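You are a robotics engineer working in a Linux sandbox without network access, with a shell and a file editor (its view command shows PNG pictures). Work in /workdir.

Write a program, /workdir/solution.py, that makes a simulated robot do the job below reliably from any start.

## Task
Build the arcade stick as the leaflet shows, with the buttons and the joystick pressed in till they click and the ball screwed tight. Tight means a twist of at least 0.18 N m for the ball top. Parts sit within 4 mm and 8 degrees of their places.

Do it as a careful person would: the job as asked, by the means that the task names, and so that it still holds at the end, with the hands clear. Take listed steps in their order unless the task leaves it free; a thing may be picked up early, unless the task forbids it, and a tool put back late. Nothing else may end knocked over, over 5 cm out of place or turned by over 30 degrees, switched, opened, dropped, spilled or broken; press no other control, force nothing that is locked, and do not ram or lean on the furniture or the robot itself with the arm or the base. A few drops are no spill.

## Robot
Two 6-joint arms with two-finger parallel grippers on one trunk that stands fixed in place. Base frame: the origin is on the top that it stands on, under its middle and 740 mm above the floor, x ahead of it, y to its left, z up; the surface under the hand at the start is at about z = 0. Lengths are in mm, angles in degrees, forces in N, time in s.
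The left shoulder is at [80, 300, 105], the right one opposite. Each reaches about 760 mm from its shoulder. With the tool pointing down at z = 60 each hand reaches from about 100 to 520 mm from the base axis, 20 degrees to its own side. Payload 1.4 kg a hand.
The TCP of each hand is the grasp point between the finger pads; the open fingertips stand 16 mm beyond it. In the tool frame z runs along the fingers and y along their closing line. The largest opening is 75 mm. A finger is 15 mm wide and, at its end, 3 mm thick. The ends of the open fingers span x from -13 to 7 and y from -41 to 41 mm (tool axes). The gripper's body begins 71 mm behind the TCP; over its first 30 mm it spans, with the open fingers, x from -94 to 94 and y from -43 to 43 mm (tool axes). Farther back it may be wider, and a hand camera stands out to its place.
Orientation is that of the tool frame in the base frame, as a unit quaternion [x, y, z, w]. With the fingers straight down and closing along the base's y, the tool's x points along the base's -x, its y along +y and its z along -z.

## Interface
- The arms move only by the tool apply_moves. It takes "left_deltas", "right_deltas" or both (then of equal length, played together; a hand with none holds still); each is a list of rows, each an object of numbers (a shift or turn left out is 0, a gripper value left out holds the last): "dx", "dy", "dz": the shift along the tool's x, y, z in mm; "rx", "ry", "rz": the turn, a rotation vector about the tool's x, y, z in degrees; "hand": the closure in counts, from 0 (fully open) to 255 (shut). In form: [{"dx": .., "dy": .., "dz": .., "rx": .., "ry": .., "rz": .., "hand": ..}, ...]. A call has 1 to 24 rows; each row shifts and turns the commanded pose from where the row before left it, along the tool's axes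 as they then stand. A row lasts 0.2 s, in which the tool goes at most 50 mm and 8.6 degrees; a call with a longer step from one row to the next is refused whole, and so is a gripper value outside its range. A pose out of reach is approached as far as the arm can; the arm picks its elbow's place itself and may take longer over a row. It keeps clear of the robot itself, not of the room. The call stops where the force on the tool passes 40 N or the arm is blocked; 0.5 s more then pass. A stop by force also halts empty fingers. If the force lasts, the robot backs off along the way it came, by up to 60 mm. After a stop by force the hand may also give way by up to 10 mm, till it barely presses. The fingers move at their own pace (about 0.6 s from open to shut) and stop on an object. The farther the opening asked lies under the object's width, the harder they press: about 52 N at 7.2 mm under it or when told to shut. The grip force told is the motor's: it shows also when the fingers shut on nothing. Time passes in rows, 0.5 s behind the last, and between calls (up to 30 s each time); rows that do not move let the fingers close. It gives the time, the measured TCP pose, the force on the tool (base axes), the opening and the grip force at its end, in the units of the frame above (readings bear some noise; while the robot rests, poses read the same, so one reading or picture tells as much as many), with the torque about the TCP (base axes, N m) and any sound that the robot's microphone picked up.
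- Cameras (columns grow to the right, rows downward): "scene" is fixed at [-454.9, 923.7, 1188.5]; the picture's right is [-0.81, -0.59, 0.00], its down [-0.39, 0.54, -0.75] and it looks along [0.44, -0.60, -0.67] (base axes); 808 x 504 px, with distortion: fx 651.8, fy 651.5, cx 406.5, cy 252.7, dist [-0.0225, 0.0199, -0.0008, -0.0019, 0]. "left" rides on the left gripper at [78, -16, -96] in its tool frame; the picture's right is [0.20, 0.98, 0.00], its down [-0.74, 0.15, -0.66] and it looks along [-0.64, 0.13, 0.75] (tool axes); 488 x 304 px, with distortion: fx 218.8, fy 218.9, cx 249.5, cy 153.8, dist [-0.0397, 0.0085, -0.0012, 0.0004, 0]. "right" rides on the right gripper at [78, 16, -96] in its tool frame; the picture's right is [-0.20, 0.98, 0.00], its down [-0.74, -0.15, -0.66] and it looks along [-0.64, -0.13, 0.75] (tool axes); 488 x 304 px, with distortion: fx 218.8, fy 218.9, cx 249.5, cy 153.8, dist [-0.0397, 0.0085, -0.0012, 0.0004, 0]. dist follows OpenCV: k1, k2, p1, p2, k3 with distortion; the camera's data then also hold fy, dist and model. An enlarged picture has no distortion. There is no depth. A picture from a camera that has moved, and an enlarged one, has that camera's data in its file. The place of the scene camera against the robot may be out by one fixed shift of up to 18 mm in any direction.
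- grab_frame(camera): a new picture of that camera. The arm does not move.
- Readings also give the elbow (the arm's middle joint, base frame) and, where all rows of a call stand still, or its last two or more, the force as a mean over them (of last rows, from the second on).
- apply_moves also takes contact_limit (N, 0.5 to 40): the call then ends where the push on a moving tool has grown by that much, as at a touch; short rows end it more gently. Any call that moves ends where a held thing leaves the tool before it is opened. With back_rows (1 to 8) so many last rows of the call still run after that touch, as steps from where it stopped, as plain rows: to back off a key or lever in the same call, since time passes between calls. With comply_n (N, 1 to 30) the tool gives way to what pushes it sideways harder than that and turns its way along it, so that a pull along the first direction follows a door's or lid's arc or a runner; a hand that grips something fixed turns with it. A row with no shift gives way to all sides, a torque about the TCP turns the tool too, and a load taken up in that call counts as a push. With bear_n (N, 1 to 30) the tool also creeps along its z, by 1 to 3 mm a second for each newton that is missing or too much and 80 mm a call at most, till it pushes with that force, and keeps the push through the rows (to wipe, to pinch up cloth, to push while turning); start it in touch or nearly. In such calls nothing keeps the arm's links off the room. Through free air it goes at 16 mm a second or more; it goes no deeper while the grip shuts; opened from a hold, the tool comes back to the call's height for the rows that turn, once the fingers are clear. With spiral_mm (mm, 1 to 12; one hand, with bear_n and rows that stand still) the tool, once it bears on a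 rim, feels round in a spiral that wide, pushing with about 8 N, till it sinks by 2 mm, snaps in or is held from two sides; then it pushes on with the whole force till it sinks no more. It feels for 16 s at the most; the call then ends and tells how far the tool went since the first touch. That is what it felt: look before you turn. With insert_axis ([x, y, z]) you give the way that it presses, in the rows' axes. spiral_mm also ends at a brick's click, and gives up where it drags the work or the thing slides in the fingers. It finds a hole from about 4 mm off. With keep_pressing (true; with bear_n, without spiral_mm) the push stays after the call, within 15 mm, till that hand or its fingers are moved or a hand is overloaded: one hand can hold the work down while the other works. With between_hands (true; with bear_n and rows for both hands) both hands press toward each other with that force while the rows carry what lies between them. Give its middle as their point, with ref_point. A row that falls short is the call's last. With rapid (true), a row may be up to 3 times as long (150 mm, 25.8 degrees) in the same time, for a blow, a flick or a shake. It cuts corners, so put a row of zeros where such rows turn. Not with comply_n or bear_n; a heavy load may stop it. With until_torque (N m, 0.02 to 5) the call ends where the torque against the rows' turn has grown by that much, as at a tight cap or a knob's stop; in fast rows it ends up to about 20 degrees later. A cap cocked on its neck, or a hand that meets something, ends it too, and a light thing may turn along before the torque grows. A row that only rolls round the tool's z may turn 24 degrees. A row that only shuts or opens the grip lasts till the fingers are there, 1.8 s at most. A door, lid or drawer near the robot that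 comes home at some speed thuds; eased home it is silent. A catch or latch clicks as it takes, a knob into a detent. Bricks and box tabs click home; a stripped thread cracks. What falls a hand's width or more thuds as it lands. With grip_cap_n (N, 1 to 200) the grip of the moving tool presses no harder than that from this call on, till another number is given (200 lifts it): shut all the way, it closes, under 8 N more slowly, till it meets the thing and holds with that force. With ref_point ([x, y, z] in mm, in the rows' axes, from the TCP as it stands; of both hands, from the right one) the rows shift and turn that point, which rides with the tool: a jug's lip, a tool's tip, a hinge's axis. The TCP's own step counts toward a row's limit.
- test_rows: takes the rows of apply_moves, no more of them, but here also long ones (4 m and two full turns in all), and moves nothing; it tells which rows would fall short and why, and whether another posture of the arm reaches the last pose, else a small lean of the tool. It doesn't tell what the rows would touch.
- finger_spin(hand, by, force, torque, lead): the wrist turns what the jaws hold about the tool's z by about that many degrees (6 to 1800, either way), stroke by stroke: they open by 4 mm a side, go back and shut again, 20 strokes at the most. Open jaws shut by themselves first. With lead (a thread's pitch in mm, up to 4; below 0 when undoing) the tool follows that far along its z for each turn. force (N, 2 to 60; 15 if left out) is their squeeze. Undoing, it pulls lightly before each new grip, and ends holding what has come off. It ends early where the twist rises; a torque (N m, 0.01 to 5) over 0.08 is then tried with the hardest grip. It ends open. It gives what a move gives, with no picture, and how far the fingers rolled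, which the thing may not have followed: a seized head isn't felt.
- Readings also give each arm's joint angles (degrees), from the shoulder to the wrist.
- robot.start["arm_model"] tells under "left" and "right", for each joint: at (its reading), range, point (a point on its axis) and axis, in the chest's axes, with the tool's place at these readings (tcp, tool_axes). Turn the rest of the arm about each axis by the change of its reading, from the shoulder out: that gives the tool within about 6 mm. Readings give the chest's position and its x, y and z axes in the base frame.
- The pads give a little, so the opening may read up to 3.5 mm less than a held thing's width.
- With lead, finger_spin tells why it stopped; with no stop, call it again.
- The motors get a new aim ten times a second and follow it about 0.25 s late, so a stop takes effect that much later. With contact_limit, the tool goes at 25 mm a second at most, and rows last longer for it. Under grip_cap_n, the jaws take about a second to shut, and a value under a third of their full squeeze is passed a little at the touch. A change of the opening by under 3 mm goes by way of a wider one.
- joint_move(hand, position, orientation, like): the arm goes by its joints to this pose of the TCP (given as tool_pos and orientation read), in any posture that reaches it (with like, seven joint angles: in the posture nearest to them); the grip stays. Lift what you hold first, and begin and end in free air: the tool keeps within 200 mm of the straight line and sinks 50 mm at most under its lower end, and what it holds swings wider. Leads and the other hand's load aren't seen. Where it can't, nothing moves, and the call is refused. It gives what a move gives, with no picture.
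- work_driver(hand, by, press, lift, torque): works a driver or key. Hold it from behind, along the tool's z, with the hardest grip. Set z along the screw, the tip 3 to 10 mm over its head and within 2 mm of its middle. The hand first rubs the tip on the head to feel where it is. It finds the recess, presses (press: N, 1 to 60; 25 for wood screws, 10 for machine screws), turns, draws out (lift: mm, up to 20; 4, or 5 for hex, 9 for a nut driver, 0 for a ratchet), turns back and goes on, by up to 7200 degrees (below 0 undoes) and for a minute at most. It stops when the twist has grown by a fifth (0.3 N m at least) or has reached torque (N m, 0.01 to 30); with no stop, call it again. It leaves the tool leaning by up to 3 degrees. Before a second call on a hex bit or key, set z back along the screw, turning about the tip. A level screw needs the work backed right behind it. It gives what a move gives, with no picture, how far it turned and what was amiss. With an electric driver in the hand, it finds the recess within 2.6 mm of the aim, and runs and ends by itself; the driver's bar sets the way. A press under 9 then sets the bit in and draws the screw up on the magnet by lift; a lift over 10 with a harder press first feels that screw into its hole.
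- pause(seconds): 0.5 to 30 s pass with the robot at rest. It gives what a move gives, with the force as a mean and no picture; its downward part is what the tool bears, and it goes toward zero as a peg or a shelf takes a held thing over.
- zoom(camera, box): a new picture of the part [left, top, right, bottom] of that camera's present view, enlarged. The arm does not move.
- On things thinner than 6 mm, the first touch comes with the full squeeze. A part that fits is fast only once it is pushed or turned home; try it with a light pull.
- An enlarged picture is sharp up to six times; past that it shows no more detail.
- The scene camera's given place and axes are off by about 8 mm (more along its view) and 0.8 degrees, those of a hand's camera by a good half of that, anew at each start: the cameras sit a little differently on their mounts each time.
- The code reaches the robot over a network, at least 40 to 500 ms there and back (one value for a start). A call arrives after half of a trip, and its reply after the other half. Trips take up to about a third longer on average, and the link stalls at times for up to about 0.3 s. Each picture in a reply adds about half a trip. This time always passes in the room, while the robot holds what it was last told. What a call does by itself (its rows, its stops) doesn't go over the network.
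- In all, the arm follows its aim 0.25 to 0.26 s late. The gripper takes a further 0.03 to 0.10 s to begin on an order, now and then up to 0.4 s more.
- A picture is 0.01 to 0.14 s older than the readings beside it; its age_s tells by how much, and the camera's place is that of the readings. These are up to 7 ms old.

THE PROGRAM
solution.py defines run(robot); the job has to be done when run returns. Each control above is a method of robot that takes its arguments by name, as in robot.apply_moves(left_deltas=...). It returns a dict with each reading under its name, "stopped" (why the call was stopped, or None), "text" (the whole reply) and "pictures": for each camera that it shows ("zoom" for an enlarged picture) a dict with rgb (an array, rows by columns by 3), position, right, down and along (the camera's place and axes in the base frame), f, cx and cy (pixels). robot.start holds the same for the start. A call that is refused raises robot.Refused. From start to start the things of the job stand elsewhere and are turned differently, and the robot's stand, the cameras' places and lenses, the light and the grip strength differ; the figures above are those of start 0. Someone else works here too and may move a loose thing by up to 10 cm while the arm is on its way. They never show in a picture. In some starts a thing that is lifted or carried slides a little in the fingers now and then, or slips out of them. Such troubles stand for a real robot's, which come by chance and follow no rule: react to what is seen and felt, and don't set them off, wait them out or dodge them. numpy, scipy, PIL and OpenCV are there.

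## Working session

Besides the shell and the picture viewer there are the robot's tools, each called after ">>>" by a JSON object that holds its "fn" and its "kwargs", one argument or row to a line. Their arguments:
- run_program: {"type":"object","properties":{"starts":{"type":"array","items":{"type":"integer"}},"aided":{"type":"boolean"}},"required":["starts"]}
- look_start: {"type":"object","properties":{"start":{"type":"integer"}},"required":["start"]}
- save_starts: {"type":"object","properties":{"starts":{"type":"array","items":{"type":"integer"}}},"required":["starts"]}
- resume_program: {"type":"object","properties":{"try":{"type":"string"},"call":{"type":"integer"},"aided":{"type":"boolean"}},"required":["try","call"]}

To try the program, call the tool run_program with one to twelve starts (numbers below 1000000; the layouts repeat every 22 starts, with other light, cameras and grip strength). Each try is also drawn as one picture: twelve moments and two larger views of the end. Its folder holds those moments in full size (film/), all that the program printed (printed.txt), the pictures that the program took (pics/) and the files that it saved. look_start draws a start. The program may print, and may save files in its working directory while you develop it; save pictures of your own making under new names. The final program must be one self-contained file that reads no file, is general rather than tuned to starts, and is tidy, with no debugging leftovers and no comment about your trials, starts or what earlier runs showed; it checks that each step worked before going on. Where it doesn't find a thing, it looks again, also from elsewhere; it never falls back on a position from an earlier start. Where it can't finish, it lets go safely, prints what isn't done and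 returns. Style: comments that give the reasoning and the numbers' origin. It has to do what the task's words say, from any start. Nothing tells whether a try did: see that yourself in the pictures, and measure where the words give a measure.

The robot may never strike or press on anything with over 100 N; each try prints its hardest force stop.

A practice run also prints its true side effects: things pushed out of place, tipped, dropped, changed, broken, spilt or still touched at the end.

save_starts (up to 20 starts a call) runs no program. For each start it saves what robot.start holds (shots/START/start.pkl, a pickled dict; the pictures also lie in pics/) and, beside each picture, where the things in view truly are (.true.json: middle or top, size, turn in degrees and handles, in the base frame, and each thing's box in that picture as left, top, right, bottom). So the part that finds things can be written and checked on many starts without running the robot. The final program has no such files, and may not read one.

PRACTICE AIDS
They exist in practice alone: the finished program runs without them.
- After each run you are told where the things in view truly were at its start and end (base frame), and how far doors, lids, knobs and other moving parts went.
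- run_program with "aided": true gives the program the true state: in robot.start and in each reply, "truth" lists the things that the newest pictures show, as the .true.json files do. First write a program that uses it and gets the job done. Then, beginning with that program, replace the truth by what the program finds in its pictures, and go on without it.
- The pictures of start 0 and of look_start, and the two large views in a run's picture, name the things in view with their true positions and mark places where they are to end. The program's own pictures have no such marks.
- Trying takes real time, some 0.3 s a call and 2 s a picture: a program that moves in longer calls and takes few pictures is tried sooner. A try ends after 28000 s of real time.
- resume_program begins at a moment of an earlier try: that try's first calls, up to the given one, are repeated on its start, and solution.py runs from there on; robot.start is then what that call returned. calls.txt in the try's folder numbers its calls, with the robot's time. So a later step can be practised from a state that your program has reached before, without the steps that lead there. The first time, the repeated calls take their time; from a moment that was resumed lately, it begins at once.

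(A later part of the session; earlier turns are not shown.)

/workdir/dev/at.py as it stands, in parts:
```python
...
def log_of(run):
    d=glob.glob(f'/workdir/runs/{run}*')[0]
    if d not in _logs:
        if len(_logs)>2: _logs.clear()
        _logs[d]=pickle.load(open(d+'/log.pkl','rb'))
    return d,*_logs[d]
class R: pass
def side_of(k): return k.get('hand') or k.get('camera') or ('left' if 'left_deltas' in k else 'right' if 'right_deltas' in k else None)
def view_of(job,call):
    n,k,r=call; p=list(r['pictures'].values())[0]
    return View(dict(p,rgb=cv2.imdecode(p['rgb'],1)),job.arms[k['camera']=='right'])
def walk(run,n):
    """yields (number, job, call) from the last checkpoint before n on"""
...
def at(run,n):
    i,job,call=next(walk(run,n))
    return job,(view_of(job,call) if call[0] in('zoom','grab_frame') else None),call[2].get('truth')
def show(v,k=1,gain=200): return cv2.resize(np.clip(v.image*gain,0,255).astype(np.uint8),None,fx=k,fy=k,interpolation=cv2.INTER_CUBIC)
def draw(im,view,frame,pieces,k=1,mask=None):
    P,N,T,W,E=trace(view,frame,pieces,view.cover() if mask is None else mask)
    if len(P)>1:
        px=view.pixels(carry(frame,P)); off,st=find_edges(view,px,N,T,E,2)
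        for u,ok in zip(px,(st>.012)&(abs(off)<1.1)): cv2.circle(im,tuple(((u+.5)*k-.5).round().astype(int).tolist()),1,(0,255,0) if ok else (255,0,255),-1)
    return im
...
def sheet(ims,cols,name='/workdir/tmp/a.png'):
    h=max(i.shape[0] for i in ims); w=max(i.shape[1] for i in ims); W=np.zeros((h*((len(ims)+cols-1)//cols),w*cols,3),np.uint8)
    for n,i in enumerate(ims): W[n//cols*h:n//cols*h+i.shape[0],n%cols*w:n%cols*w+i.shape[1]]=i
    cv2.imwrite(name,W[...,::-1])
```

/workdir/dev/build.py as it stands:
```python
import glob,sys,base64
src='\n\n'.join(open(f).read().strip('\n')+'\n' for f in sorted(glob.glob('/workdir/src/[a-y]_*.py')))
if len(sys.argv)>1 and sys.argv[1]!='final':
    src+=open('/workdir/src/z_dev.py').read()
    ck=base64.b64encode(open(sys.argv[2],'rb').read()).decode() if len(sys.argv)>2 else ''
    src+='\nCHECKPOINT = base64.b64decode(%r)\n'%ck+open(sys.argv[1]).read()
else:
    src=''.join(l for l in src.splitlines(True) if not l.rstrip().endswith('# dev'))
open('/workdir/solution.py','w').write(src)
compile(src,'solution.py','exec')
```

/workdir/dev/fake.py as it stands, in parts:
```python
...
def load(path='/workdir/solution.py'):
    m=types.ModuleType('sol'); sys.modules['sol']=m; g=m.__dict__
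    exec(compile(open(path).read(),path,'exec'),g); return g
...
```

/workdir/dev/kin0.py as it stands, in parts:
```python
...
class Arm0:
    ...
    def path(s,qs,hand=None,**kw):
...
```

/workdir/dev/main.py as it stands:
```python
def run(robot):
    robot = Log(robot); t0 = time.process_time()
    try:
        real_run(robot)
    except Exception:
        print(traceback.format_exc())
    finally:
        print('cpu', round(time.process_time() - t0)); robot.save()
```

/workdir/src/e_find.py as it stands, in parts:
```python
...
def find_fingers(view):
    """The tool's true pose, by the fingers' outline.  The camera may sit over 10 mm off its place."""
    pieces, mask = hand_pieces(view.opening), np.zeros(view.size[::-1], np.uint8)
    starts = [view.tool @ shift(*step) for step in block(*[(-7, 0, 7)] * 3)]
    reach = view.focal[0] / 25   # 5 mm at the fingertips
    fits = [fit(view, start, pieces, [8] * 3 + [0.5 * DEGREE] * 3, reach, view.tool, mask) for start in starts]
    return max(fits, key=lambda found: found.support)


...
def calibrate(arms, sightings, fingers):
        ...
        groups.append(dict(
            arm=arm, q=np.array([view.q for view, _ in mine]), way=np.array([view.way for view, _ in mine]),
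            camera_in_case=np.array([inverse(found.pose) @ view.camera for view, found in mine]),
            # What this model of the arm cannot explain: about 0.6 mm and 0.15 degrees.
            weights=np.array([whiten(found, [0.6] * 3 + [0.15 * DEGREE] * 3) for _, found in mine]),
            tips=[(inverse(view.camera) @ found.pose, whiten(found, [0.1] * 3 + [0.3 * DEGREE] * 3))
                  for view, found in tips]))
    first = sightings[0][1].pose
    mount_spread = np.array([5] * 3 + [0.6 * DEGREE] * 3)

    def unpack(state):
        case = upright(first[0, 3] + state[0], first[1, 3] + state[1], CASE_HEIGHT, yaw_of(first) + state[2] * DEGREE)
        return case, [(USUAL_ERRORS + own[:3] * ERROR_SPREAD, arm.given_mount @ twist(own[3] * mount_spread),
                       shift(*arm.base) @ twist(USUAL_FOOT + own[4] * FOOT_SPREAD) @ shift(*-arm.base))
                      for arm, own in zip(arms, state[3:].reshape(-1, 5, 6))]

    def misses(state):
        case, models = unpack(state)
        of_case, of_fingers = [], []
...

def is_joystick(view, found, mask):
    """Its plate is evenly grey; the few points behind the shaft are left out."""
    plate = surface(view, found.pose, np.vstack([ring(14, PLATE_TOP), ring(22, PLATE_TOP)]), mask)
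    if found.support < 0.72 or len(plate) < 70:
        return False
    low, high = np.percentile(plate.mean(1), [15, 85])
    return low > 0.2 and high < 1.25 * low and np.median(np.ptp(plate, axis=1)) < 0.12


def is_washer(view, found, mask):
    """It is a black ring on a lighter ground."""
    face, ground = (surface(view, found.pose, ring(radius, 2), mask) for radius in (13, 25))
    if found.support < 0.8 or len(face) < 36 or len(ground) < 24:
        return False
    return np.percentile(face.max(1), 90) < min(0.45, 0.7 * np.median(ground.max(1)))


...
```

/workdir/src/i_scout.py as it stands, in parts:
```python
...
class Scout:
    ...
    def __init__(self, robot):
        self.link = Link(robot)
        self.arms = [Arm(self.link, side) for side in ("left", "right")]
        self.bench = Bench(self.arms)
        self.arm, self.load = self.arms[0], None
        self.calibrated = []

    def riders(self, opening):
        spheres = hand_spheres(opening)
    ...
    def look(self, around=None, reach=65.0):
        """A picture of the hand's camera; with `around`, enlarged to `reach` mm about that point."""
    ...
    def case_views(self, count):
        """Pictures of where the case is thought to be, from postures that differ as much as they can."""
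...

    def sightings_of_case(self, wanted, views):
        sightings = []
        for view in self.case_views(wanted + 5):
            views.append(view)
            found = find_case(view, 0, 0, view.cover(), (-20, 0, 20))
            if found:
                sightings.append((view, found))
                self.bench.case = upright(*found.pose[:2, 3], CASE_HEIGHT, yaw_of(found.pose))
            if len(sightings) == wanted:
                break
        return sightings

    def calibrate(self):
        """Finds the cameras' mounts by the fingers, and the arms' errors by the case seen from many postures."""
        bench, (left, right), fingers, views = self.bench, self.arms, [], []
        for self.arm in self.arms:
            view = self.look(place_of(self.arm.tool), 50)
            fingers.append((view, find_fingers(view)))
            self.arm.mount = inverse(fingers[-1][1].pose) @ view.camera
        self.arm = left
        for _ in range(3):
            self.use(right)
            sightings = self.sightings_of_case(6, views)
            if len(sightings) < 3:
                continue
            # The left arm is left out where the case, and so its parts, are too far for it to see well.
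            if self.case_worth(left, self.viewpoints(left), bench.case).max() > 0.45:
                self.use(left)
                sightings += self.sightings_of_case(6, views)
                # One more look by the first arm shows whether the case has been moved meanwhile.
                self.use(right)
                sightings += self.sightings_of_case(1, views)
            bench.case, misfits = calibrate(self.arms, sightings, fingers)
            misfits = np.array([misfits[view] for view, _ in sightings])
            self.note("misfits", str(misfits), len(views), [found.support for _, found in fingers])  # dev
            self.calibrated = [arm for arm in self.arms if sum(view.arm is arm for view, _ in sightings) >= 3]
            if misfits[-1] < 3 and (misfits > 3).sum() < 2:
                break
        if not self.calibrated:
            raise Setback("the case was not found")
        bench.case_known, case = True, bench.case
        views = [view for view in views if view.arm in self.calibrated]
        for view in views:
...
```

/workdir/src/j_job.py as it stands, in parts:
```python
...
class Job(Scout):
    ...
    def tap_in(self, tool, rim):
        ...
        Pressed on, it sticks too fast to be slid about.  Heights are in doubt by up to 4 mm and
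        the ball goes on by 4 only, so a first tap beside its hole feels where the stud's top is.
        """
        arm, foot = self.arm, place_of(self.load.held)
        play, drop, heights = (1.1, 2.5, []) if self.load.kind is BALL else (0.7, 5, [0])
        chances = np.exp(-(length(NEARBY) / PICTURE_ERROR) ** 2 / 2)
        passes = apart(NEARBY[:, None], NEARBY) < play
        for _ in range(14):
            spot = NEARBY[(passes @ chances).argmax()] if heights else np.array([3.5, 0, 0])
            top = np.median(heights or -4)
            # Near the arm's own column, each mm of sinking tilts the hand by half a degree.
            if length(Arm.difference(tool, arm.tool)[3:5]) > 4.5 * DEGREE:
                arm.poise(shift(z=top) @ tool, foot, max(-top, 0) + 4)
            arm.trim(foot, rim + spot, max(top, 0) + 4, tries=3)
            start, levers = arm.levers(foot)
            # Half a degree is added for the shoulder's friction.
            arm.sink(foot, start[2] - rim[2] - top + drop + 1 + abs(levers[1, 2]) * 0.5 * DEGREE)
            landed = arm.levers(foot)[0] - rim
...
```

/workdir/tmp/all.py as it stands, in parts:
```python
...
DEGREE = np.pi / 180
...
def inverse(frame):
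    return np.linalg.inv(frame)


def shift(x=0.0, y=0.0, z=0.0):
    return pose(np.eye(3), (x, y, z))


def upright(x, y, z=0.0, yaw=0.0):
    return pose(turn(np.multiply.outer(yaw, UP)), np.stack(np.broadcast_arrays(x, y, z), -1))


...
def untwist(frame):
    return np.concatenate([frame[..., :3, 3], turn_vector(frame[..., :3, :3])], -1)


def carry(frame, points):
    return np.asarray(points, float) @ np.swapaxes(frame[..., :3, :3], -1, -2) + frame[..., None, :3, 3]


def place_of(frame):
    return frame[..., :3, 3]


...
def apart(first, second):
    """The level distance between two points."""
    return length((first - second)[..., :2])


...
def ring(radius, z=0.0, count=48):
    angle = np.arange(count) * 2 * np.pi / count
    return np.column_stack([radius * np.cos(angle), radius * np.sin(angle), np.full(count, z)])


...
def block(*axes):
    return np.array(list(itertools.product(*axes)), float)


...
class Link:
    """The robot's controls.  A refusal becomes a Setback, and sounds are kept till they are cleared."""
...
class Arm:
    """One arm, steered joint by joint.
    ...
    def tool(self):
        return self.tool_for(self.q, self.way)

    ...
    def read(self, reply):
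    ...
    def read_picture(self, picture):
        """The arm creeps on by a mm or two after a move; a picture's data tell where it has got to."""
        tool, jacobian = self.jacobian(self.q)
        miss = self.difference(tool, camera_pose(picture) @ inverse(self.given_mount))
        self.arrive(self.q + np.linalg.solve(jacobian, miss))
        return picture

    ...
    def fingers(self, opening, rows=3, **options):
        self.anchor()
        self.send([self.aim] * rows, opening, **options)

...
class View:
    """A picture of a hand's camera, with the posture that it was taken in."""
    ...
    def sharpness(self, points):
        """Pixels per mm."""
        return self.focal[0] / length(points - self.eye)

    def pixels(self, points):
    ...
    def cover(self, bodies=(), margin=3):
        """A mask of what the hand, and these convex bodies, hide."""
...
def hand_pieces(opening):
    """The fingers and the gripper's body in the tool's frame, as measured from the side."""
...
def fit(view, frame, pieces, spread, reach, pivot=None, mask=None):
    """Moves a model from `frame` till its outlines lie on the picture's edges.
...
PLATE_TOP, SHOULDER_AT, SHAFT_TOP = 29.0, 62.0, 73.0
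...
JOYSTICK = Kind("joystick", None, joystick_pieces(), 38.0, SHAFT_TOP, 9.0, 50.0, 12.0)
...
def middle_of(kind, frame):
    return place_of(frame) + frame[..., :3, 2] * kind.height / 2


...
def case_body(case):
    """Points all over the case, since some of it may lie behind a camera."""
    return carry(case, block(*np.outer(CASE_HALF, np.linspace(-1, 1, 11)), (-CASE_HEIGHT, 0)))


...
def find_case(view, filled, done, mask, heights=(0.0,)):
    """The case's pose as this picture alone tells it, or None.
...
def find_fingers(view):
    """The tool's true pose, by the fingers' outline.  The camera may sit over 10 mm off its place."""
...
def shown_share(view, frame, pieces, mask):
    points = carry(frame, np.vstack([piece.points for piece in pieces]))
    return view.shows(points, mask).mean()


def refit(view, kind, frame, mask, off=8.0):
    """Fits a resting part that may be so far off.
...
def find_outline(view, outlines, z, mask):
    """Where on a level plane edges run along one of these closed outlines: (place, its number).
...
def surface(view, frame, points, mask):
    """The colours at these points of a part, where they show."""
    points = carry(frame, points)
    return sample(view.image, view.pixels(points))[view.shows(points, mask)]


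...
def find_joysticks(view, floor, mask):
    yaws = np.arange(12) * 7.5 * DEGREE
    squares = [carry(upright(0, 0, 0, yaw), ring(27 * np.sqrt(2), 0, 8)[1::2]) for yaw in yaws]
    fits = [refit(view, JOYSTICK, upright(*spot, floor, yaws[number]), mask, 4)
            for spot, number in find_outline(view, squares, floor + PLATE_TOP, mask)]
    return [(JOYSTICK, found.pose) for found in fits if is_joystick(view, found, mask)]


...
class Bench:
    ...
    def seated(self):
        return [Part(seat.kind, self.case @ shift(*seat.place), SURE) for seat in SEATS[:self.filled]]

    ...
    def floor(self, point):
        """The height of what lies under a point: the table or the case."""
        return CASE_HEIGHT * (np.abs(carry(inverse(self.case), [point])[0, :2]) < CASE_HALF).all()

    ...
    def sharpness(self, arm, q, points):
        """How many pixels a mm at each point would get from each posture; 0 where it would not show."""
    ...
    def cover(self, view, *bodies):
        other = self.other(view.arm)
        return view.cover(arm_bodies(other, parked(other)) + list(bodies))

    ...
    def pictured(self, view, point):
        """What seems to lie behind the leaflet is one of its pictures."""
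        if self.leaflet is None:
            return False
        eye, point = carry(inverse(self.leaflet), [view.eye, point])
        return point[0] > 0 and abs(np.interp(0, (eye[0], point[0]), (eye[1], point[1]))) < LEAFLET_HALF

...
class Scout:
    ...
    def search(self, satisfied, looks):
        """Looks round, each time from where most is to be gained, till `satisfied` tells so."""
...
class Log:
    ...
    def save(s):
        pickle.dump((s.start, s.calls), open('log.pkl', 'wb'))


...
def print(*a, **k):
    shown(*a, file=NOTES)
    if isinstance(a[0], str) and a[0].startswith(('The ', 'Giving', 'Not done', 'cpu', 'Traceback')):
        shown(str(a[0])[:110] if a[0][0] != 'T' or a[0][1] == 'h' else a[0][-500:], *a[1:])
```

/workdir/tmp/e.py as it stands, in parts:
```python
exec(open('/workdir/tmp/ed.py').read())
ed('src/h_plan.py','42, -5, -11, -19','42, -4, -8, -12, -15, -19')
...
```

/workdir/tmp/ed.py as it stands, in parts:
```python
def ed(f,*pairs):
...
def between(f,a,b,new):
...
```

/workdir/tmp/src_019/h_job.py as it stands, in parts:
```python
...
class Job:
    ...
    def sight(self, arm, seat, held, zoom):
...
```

View /workdir/tmp/a.png

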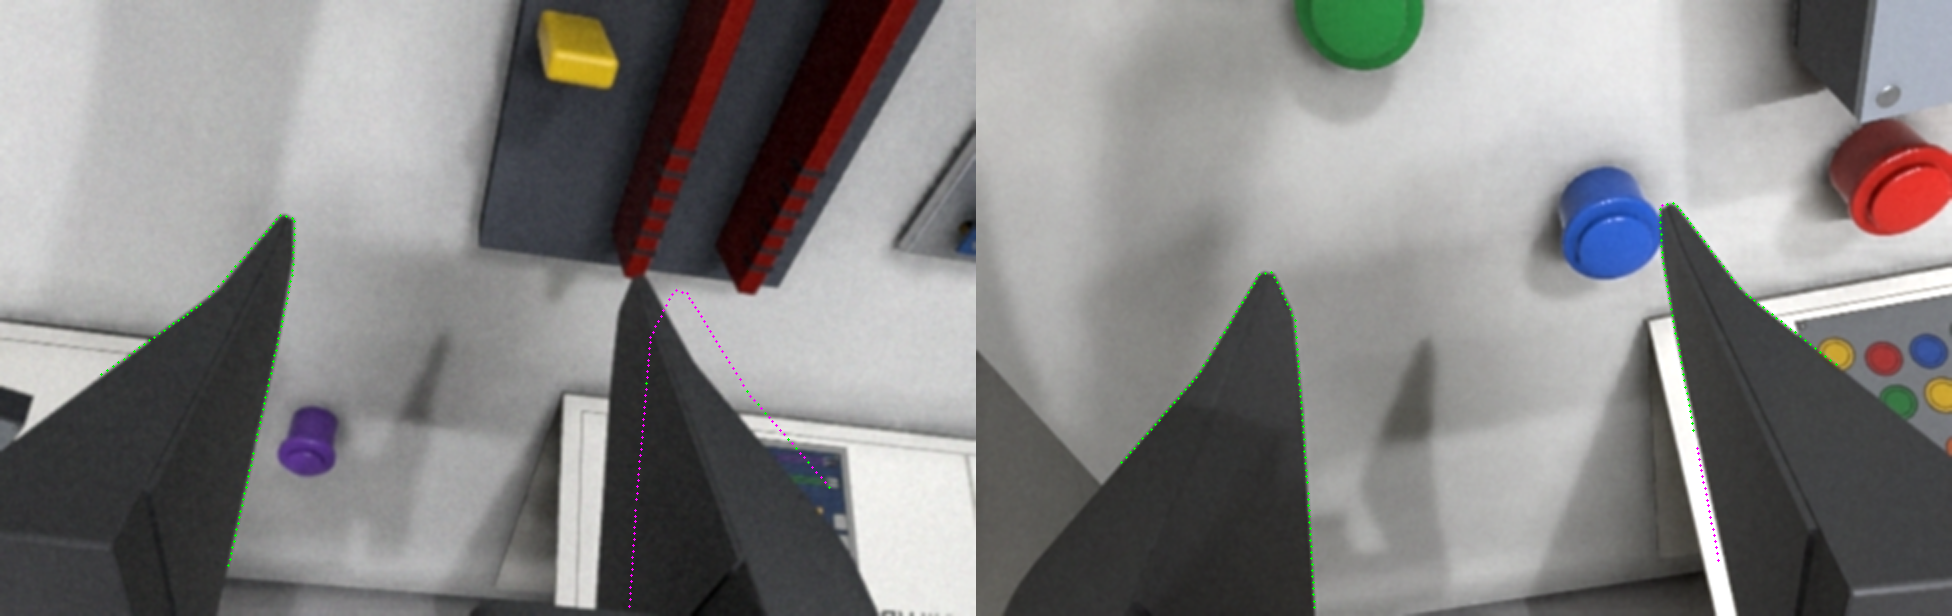

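```bash
cd /workdir; cat > tmp/q5.py <<'E'
exec(open('/workdir/dev/at.py').read())
import time,os
for d in sorted(glob.glob('/workdir/runs/03[01]*')):
    run=os.path.basename(d); _,start,calls=log_of(run)
    r=R(); r.start=start; r.Refused=Exception; out=[]
    for n,side in enumerate(('left','right')):
        arm=Arm(Link(r),side); p=calls[n][2]['pictures']['zoom']
        v=View(arm.read_picture(dict(p,rgb=cv2.imdecode(p['rgb'],1))),arm)
        f=find_fingers(v)
        if f.support<0.75:
            t=time.time(); pieces, mask = hand_pieces(v.opening), np.zeros(v.size[::-1], np.uint8)
            fits=[fit(v, v.tool@shift(*s), pieces, [8]*3+[0.5*DEGREE]*3, v.focal[0]/25, v.tool, mask) for s in block(*[(-14,-7,0,7,14)]*3)]
            f=max(fits,key=lambda x:x.support); print('   wide',time.time()-t,sum(x.support>0.75 for x in fits))
        out.append('%.2f %s'%(f.support,(untwist(inverse(v.tool)@f.pose)*[1,1,1,57,57,57]).round(1)))
    print(run[-3:],*out)
E
python3 tmp/q5.py | tail -27
```

```text
132 0.88 [-3.9 -4.2 -0.2 -0.1 -0.3  0.5] 0.84 [ 3.8 -6.1 -1.  -0.5  0.2 -0. ]
133 0.87 [-0.5  4.5 -4.3 -0.1  0.1  0.2] 0.88 [ 2.5  3.4 -6.2 -0.  -0.2 -0.3]
134 0.87 [ 0.7  3.2 -3.6  0.6  0.1 -0.1] 0.85 [ 1.6 -1.3 -2.7  0.1  0.1 -0.2]
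135 0.87 [-1.7  1.3 -4.1 -0.1 -0.3  0.1] 0.90 [ 2.6  2.2  1.5  0.3 -0.3 -0.2]
136 0.83 [ 2.5  4.3 -6.4  0.  -0.2  0.2] 0.86 [ 2.6 -7.4  3.   0.3  0.6 -0.2]
137 0.86 [-3.  -0.1 -1.5  0.2 -0.2  0.5] 0.93 [ 5.5  2.3 -5.4  0.2  0.1 -0.4]
139 0.90 [-4.  -2.6  3.8  0.4 -0.6  0.9] 0.87 [ 1.9 -0.2 -6.7 -0.4  0.7 -0.4]
140 0.89 [-7.1  2.7  7.1  0.1  0.1  0.2] 0.89 [-7.1 -0.4 11.2  0.2 -0.   0. ]
141 0.89 [-7.8  3.9  4.3 -0.2  0.3  0.3] 0.87 [ 1.   0.5 -5.8  0.2 -0.6  0.2]
142 0.85 [-0.5 -1.3 -6.3  0.2 -0.1  0.1] 0.86 [-3.1 -0.3  5.1 -0.3 -0.5 -0.2]
143 0.88 [-9.3  0.1  6.2  0.5 -0.1 -0.2] 0.88 [ 7.3  2.3 -4.6 -0.1  0.1  0.1]
145 0.84 [ 1.   2.8  2.2 -0.4  0.3  0.5] 0.88 [ 3.6  0.1 -2.5  0.1 -0.6  0. ]
154 0.87 [-4.3  3.6  3.  -0.1 -0.2  0.3] 0.85 [10.3 -2.5 -4.3  0.2  0.5 -0. ]
155 0.89 [-0.9 -1.3 -2.8  0.3 -0.4  0.4] 0.88 [-5.   1.   1.9  0.2 -0.2 -0.2]
163 0.88 [-2.9 -7.  -4.5  0.5  0.   0.6] 0.88 [  7.2   3.5 -11.1  -0.5   0.2   0.4]
164 0.83 [ 5.   1.3 -5.3  0.1  0.1 -0. ] 0.85 [ 0.4 -2.7  2.5  0.1 -0.3 -0.1]
168 0.89 [-3.8 -2.   4.6 -0.1 -0.2  0.6] 0.88 [ 4.4  2.  -6.   0.1  0.4 -0.2]
169 0.85 [ 2.2 -2.  -3.2  0.4 -0.6  0.5] 0.88 [ 0.8  2.9 -3.2  0.2 -0.2 -0. ]
170 0.88 [ -0.2  -1.7 -10.5   0.5   0.2   0.3] 0.87 [-3.2 -5.5  3.   0.   0.3 -0.5]
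171 0.90 [-1.5 -0.1 -4.   0.  -0.5  0.2] 0.83 [ 5.5  2.9 -5.2  0.2 -0.2 -0.2]
172 0.87 [-1.4  1.7 -5.1  0.  -0.2 -0.5] 0.82 [ 2.7  0.3 -2.5  0.2  0.2 -0.3]
   wide 1.819122314453125 2
173 0.90 [-17.2  -1.6  17.   -0.   -0.5   0.1] 0.89 [-6.8 -1.5  5.3 -0.2 -0.2 -0. ]
174 0.87 [ 1.8 -1.3  2.3 -0.   0.4  0.2] 0.84 [-2.2 -3.3 -0.4  0.2 -0.4  0. ]
175 0.87 [ 5.5 -1.5 -7.3 -0.   0.1  0.4] 0.89 [-2.6  0.3  7.2 -0.1 -0.5 -0. ]
```

```bash
cd /workdir; cat > tmp/q6.py <<'E'
exec(open('/workdir/dev/at.py').read())
ims=[]; run='031_start172'
c=np.array([145.6,-136.9,0])
for lo,hi in((3,60),(290,372)):
  for i,job,call in walk(run,lo):
    if i>hi: break
    if call[0] not in('zoom','grab_frame'): continue
    v=view_of(job,call); b=job.bench; mask=b.cover(v,case_body(b.case))
    sh=shown_share(v,upright(*c),JOYSTICK.pieces,mask)
    if sh>0.3:
        got=find_joysticks(v,0,mask)
        f=refit(v,JOYSTICK,upright(*c,-8*DEGREE),mask,4)
        plate = surface(v, f.pose, np.vstack([ring(14, PLATE_TOP), ring(22, PLATE_TOP)]), mask)
        print(i,v.arm.side,'shown %.2f sharp %.2f'%(sh,v.sharpness(c)),len(got),'sup %.2f'%f.support,len(plate),np.percentile(plate.mean(1),[15,85]) if len(plate) else '',np.median(np.ptp(plate,axis=1)).round(2) if len(plate) else '')
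        p=v.pixels(c+[0,0,29]).astype(int)*3
        ims.append(np.pad(draw(show(v,3),v,f.pose,JOYSTICK.pieces,3,mask),((150,150),(150,150),(0,0)))[p[1]:p[1]+300,p[0]:p[0]+300])
sheet(ims[:12],6)
E
python3 tmp/q6.py
```

```text
42 right shown 1.00 sharp 0.80 0 sup 0.79 96 [0.35 0.49] 0.01
313 right shown 1.00 sharp 0.70 0 sup 0.88 96 [0.63 1.04] 0.05
335 right shown 0.99 sharp 0.81 0 sup 0.96 96 [1.71 1.72] 0.19
356 right shown 0.83 sharp 0.82 0 sup 0.80 92 [0.32 0.7 ] 0.01
370 right shown 0.99 sharp 0.80 1 sup 0.97 96 [1.62 1.63] 0.09
372 right shown 1.00 sharp 1.01 0 sup 0.81 96 [0.42 0.62] 0.02
```

View /workdir/tmp/a.png

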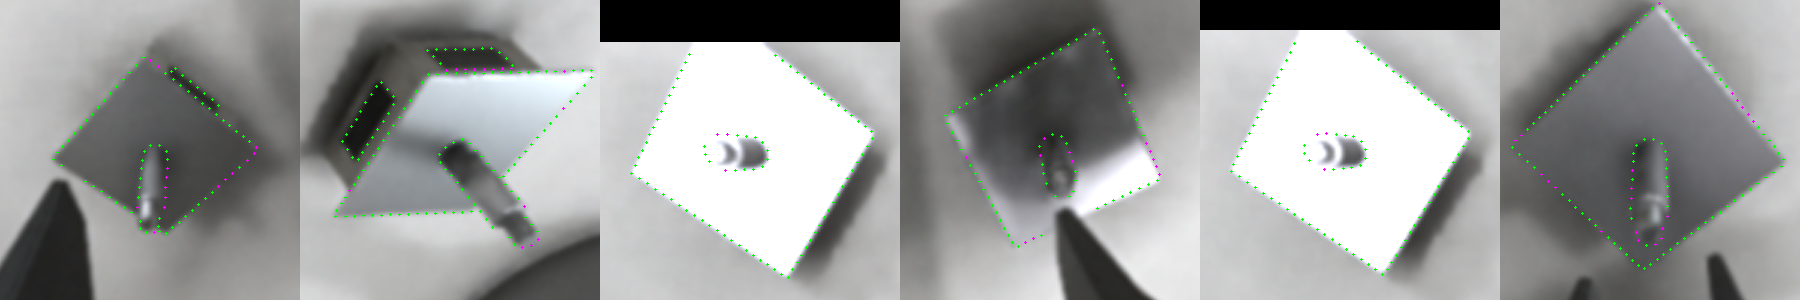

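```bash
cd /workdir; cat > tmp/joy.py <<'E'
exec(open('/workdir/dev/at.py').read())
import os,re
rows=[]
for d in sorted(glob.glob('/workdir/runs/03[01]*')):
    run=os.path.basename(d); notes=open(d+'/notes.txt').read()
    if run.endswith('173'): continue
    first=int(re.search(r'\[(\d+)\] --- ',notes).group(1))
    m=re.search(r'\[(\d+)\] --- joystick',notes); last=int(m.group(1))+4 if m else 240
    cks=[3]+[int(c.split('ck_')[1][:4])+1 for c in sorted(glob.glob(d+'/ck_*'))]
    T=None
    for lo,hi in zip(cks,cks[1:]):
        if lo>last: break
        prev=None
        for i,job,call in walk(run,lo):
            if i>=min(hi,last): break
            if call[0]!='grab_frame': continue
            v=view_of(job,call); b=job.bench
            if v.arm not in job.calibrated or v.opening<36 and i>first: continue
            js=[x for x in call[2].get('truth') or [] if 'joystick' in x['name']]
            mask=b.cover(v,case_body(b.case),*[x for p in b.seated() for x in p.bodies])
            yaws = np.arange(12) * 7.5 * DEGREE
            squares = [carry(upright(0, 0, 0, yaw), ring(27 * np.sqrt(2), 0, 8)[1::2]) for yaw in yaws]
            for spot,number in find_outline(v,squares,PLATE_TOP,mask):
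                f=refit(v,JOYSTICK,upright(*spot,0,yaws[number]),mask,4); c=place_of(f.pose)
                if f.support<0.55 or b.pictured(v,middle_of(JOYSTICK,f.pose)) or b.floor(c): continue
                plate = surface(v, f.pose, np.vstack([ring(14, PLATE_TOP), ring(22, PLATE_TOP)]), mask)
                if len(plate)<70: continue
                true=bool(js) and apart(np.array(js[0]['centre']),c)<25
                low,high=np.percentile(plate.mean(1),[15,85])
                rough=np.percentile(np.abs(np.diff(plate.mean(1))),85)/plate.mean()
                rows.append((true,f.support,f.count,low,high/low,np.median(np.ptp(plate,axis=1))/max(1,plate.mean()),rough,v.sharpness(c),c[0],c[1],int(run[-3:]),i))
np.save('/workdir/tmp/joy.npy',np.array(rows,float))
E
time python3 tmp/joy.py; python3 - <<'E'
import numpy as np
np.set_printoptions(precision=2,suppress=True,linewidth=200)
R=np.load('/workdir/tmp/joy.npy'); T=R[R[:,0]>0]; F=R[R[:,0]==0]
print(len(T),len(F)); print('true pct\n',np.percentile(T[:,1:8],[2,10,25,50,75,90,98],axis=0))
print('false with support>.68'); print(F[F[:,1]>.68][np.argsort(-F[F[:,1]>.68][:,1])][:30,1:])
E
```

```text
87 28
true pct
 [[  0.66  33.     0.34   1.     0.     0.     0.44]
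 [  0.73  43.2    0.41   1.08   0.     0.02   0.47]
 [  0.79  59.     0.46   1.1    0.01   0.03   0.53]
 [  0.87  73.     0.51   1.14   0.01   0.03   0.62]
 [  0.9   88.     0.58   1.22   0.02   0.04   0.74]
 [  0.95 105.4    0.84   1.33   0.05   0.07   0.81]
 [  0.97 126.28   1.4    2.03   0.08   0.1    0.92]]
false with support>.68
[[   0.84   21.      0.45    1.2     0.09    0.05    0.46  539.64 -192.42  174.    189.  ]
 [   0.7    39.      0.41    1.25    0.1     0.05    0.47  529.05 -275.49  145.     19.  ]]
real	1m21.017s
user	1m20.563s
sys	0m0.521s
```

```bash
cd /workdir; cat > tmp/e1.py <<'E'
exec(open('/workdir/tmp/ed.py').read())
between('src/e_find.py','def is_joystick(','def is_washer(','''def is_joystick(view, found, mask):
    """Its plate mirrors the room, unevenly but without colour; the few points behind the shaft are left out."""
    plate = surface(view, found.pose, np.vstack([ring(14, PLATE_TOP), ring(22, PLATE_TOP)]), mask)
    if found.support < 0.72 or found.count < 40 or len(plate) < 70:
        return False
    return np.percentile(plate.mean(1), 15) > 0.2 and np.median(np.ptp(plate, axis=1)) < 0.12 * max(plate.mean(), 1)


''')
ed('src/e_find.py','''The camera may sit over 10 mm off its place."""''','''The camera may sit 10 mm off its place, and 30 along its view."""''',
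'''    starts = [view.tool @ shift(*step) for step in block(*[(-7, 0, 7)] * 3)]
''','''    starts = [shift(*view.camera[:3, :3] @ step) @ view.tool for step in block((-6, 0, 6), (-6, 0, 6), np.arange(-28, 29, 7))]
''','''np.array([5] * 3 + [0.6 * DEGREE] * 3)

    def unpack''','''np.array([4, 4, 9] + [0.6 * DEGREE] * 3)

    def unpack''')
ed('src/i_scout.py','''        self.calibrated = []

    def riders''','''        self.fingers = {}   # for each arm, the picture that shows its fingers best and their fit in it
        self.calibrated = []

    def riders''',
'''    def sightings_of_case(self, wanted, views):
        sightings = []
        for view in self.case_views(wanted + 5):
''','''    def sight_fingers(self):
        """Finds the camera's mount by the fingers, unless nearly all their outline has been seen already."""
        arm = self.arm
        best = self.fingers[arm][1].support if arm in self.fingers else -1
        if best < 0.78:
            view = self.look(place_of(arm.tool), 50)
            found = find_fingers(view)
            if found.support > best:
                self.fingers[arm], arm.mount = (view, found), inverse(found.pose) @ view.camera

    def sightings_of_case(self, wanted, views):
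        sightings = []
        for view in self.case_views(wanted + 5):
            self.sight_fingers()
''','''        bench, (left, right), fingers, views = self.bench, self.arms, [], []
        for self.arm in self.arms:
            view = self.look(place_of(self.arm.tool), 50)
            fingers.append((view, find_fingers(view)))
            self.arm.mount = inverse(fingers[-1][1].pose) @ view.camera
''','''        bench, (left, right), views = self.bench, self.arms, []
        for self.arm in self.arms:
            self.sight_fingers()
''','calibrate(self.arms, sightings, fingers)','calibrate(self.arms, sightings, self.fingers.values())',
'[found.support for _, found in fingers])','[round(float(found.support), 2) for _, found in self.fingers.values()])')
ed('src/j_job.py','np.array([3.5, 0, 0])','np.array([5.5, 0, 0])','top = np.median(heights or -4)','top = max(np.median(heights or -4), -5.5)')
E
python3 tmp/e1.py; python3 tmp/q5.py | awk '{print $1,$2}' | tr '\n' ' '; cat dev/replay.py | head -40; for d in runs/031*; do echo "== ${d:14} $(awk '/--- ball top/{p=1} p&&/ tap /{print} p&&/seated/{exit}' $d/notes.txt | sed 's/.*tap \[//' | awk '{printf "(%s %s %s) ",$1,$2,$3}')"; done
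```

```text
132 0.88 133 0.88 134 0.87 135 0.87 136 0.83 137 0.87 139 0.89 140 0.88 141 0.90 142 0.85 143 0.89 145 0.84 154 0.88 155 0.89 163 0.88 164 0.83 168 0.90 169 0.85 170 0.88 171 0.90 172 0.87 173 0.91 174 0.87 175 0.87 """replay(run): runs the run's own solution.py against its log; hooks get the namespace first."""
import pickle,glob,sys,time,os,cv2,numpy as np
class Done(BaseException): pass
class Replay:
    class Refused(Exception): pass
    def __init__(s,d,stop=None):
        s.start,s.calls=pickle.load(open(d+'/log.pkl','rb')); s.n=0; s.stop=stop
    def __getattr__(s,name):
        def f(**k):
            if s.n>=len(s.calls) or (s.stop and s.n>=s.stop): raise Done()
            n,kk,r=s.calls[s.n]; s.n+=1
            if n!=name: print('DIVERGED at',s.n,n,name); raise Done()
            if isinstance(r,str): raise s.Refused(r)
            r=dict(r)
            if 'pictures' in r: r['pictures']={a:dict(p,rgb=cv2.imdecode(p['rgb'],1)) for a,p in r['pictures'].items()}
            return r
        return f
def replay(d,hook=None,stop=None,quiet=True):
    d=glob.glob(f'/workdir/runs/{d}*')[0]; import types
    m=types.ModuleType('sol'); sys.modules['sol']=m; g=m.__dict__
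    exec(compile(open(d+'/solution.py').read(),d+'/solution.py','exec'),g)
    g['Log'].save=lambda s:None; g['checkpoint']=lambda *a,**k:None
    if quiet: g['print']=lambda *a,**k:None
    r=Replay(d,stop)
    if hook: hook(g,r)
    try: g['run'](r)
    except Done: pass
    return g
def show(v,k=1,gain=200): return cv2.resize(np.clip(v.image*gain,0,255).astype(np.uint8),None,fx=k,fy=k,interpolation=cv2.INTER_CUBIC)
def sheet(ims,cols,name='/workdir/tmp/a.png'):
    h=max(i.shape[0] for i in ims); w=max(i.shape[1] for i in ims); W=np.zeros((h*((len(ims)+cols-1)//cols),w*cols,3),np.uint8)
    for n,i in enumerate(ims): W[n//cols*h:n//cols*h+i.shape[0],n%cols*w:n%cols*w+i.shape[1]]=i
    cv2.imwrite(name,W[...,::-1])
def fits_hook(store,k=1,lo=0,hi=10**9):
    """draws every fit into its picture: green = edge found, magenta = not"""
    def hook(g,r):
        real=g['fit']
        def fit(view,frame,pieces,spread,reach,pivot=None,mask=None):
            f=real(view,frame,pieces,spread,reach,pivot,mask)
            if lo<=r.n<=hi:
== 154 (2.7 -0.3 -7.) (2.7 0.1 -3.5) (1. -0.1 -3.5) (-1. 0.3 -3.5) (0.2 -1.7 -7.6) 
== 155 (3.2 -0.3 -3.2) (0.4 -0.3 -3.5) (-1.5 1. -7.4) 
== 163 (1.7 -0.4 -3.5) (-2.3 -0.1 -2.9) (-1.7 0.5 -2.9) (-1.5 -1. -3.) (-1. 0.7 -3.1) (-0.5 -1.1 -6.6) 
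== 164 (1.5 1. -5.5) (0.4 -0.5 -1.8) (-1.1 0.2 -1.5) (1. 1.3 -5.7) 
== 168 (3.4 -0.2 -2.3) (-1.1 0.3 -5.9) 
== 169 (3.6 0.2 -3.9) (-0.2 -0. -4.) (0.5 0.8 -4.2) (1.1 -0.5 -8.2) 
== 170 (3.8 -0.1 -2.4) (-0.2 -0.2 -2.6) (0.8 0.9 -2.8) (1.1 -0.8 -6.6) 
== 171 (4. -0.2 -1.8) (-0.5 -0.4 -1.4) (1. 0.7 -5.6) 
== 172 (3. 0.2 -2.1) (-0.3 0.3 -5.5) 
== 173 
== 174 (3.5 -0.8 -2.4) (0.5 0. -6.1) 
== 175 (3. -0. -3.7) (0.1 1.8 -8.2) 
```

```bash
cd /workdir; python3 dev/build.py dev/main.py; cat > tmp/q7.py <<'E'
exec(open('/workdir/dev/at.py').read())
for run in sys.argv[1:]:
    d,start,calls=log_of(run)
    r=R(); r.start=start; r.Refused=Exception
    link=Link(r); arms=[Arm(link,s) for s in('left','right')]; fingers=[]; sight=[]
    import re; N=int(re.search(r'\[(\d+)\] misfits',open(d+'/notes.txt').read()).group(1))
    side=None
    for i,(n,k,rep) in enumerate(calls[:N]):
        side=side_of(k) or side; arm=arms[side=='right']
        if isinstance(rep,str): continue
        if n in('zoom','grab_frame'):
            p=list(rep['pictures'].values())[0]; v=View(arm.read_picture(dict(p,rgb=cv2.imdecode(p['rgb'],1))),arm)
            if n=='zoom':
                f=find_fingers(v); fingers.append((v,f)); arm.mount=inverse(f.pose)@v.camera
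            else:
                f=find_case(v,0,0,v.cover(),(-20,0,20))
                if f: sight.append((v,f))
        else: arm.read(rep)
    case,mis=calibrate(arms,sight,fingers)
    print(run,np.array([mis[v] for v,_ in sight]).round(1),place_of(case).round(1),[untwist(inverse(a.given_mount)@a.mount)[:3].round(1) for a in arms])
E
python3 tmp/q7.py 031_start173 031_start163 031_start170; head -1 runs/031_start{163,170}/notes.txt | cut -c1-100
```

```text
031_start173 [0.3 0.7 0.3 0.5 1.1 0.5 0.4 0.4 0.5 0.4 0.5 0.4 0.3] [335.9 -47.8  52. ] [array([  5.3,  -0.6, -23.7]), array([ 0.3, -1.8, -8.5])]
031_start163 [0.3 0.7 0.8 0.7 0.3 0.6 1.  0.4 1.1 0.8 0.3 0.2 0.6] [ 267.5 -291.8   52. ] [array([ 6.5, -4.7,  2.3]), array([-1.8, -2.5, 13.5])]
031_start170 [0.3 0.3 0.4 0.5 0.3 0.9 0.5 0.5 0.6 0.7 0.3 0.3 0.4] [333.1 -37.9  52. ] [array([ 0.8, -7.7,  8.1]), array([ 5., -2., -5.])]
==> runs/031_start163/notes.txt <==
 114.0 [49] misfits [0.3 0.6 0.8 0.7 0.3 0.6 1.  0.4 1.1 0.8 0.3 0.2 0.6] 17 [np.float64(0.878504672

==> runs/031_start170/notes.txt <==
  90.6 [38] misfits [0.3 0.3 0.4 0.4 0.3 0.9 0.5 0.5 0.6 0.7 0.3 0.3 0.4] 13 [np.float64(0.876146788
```

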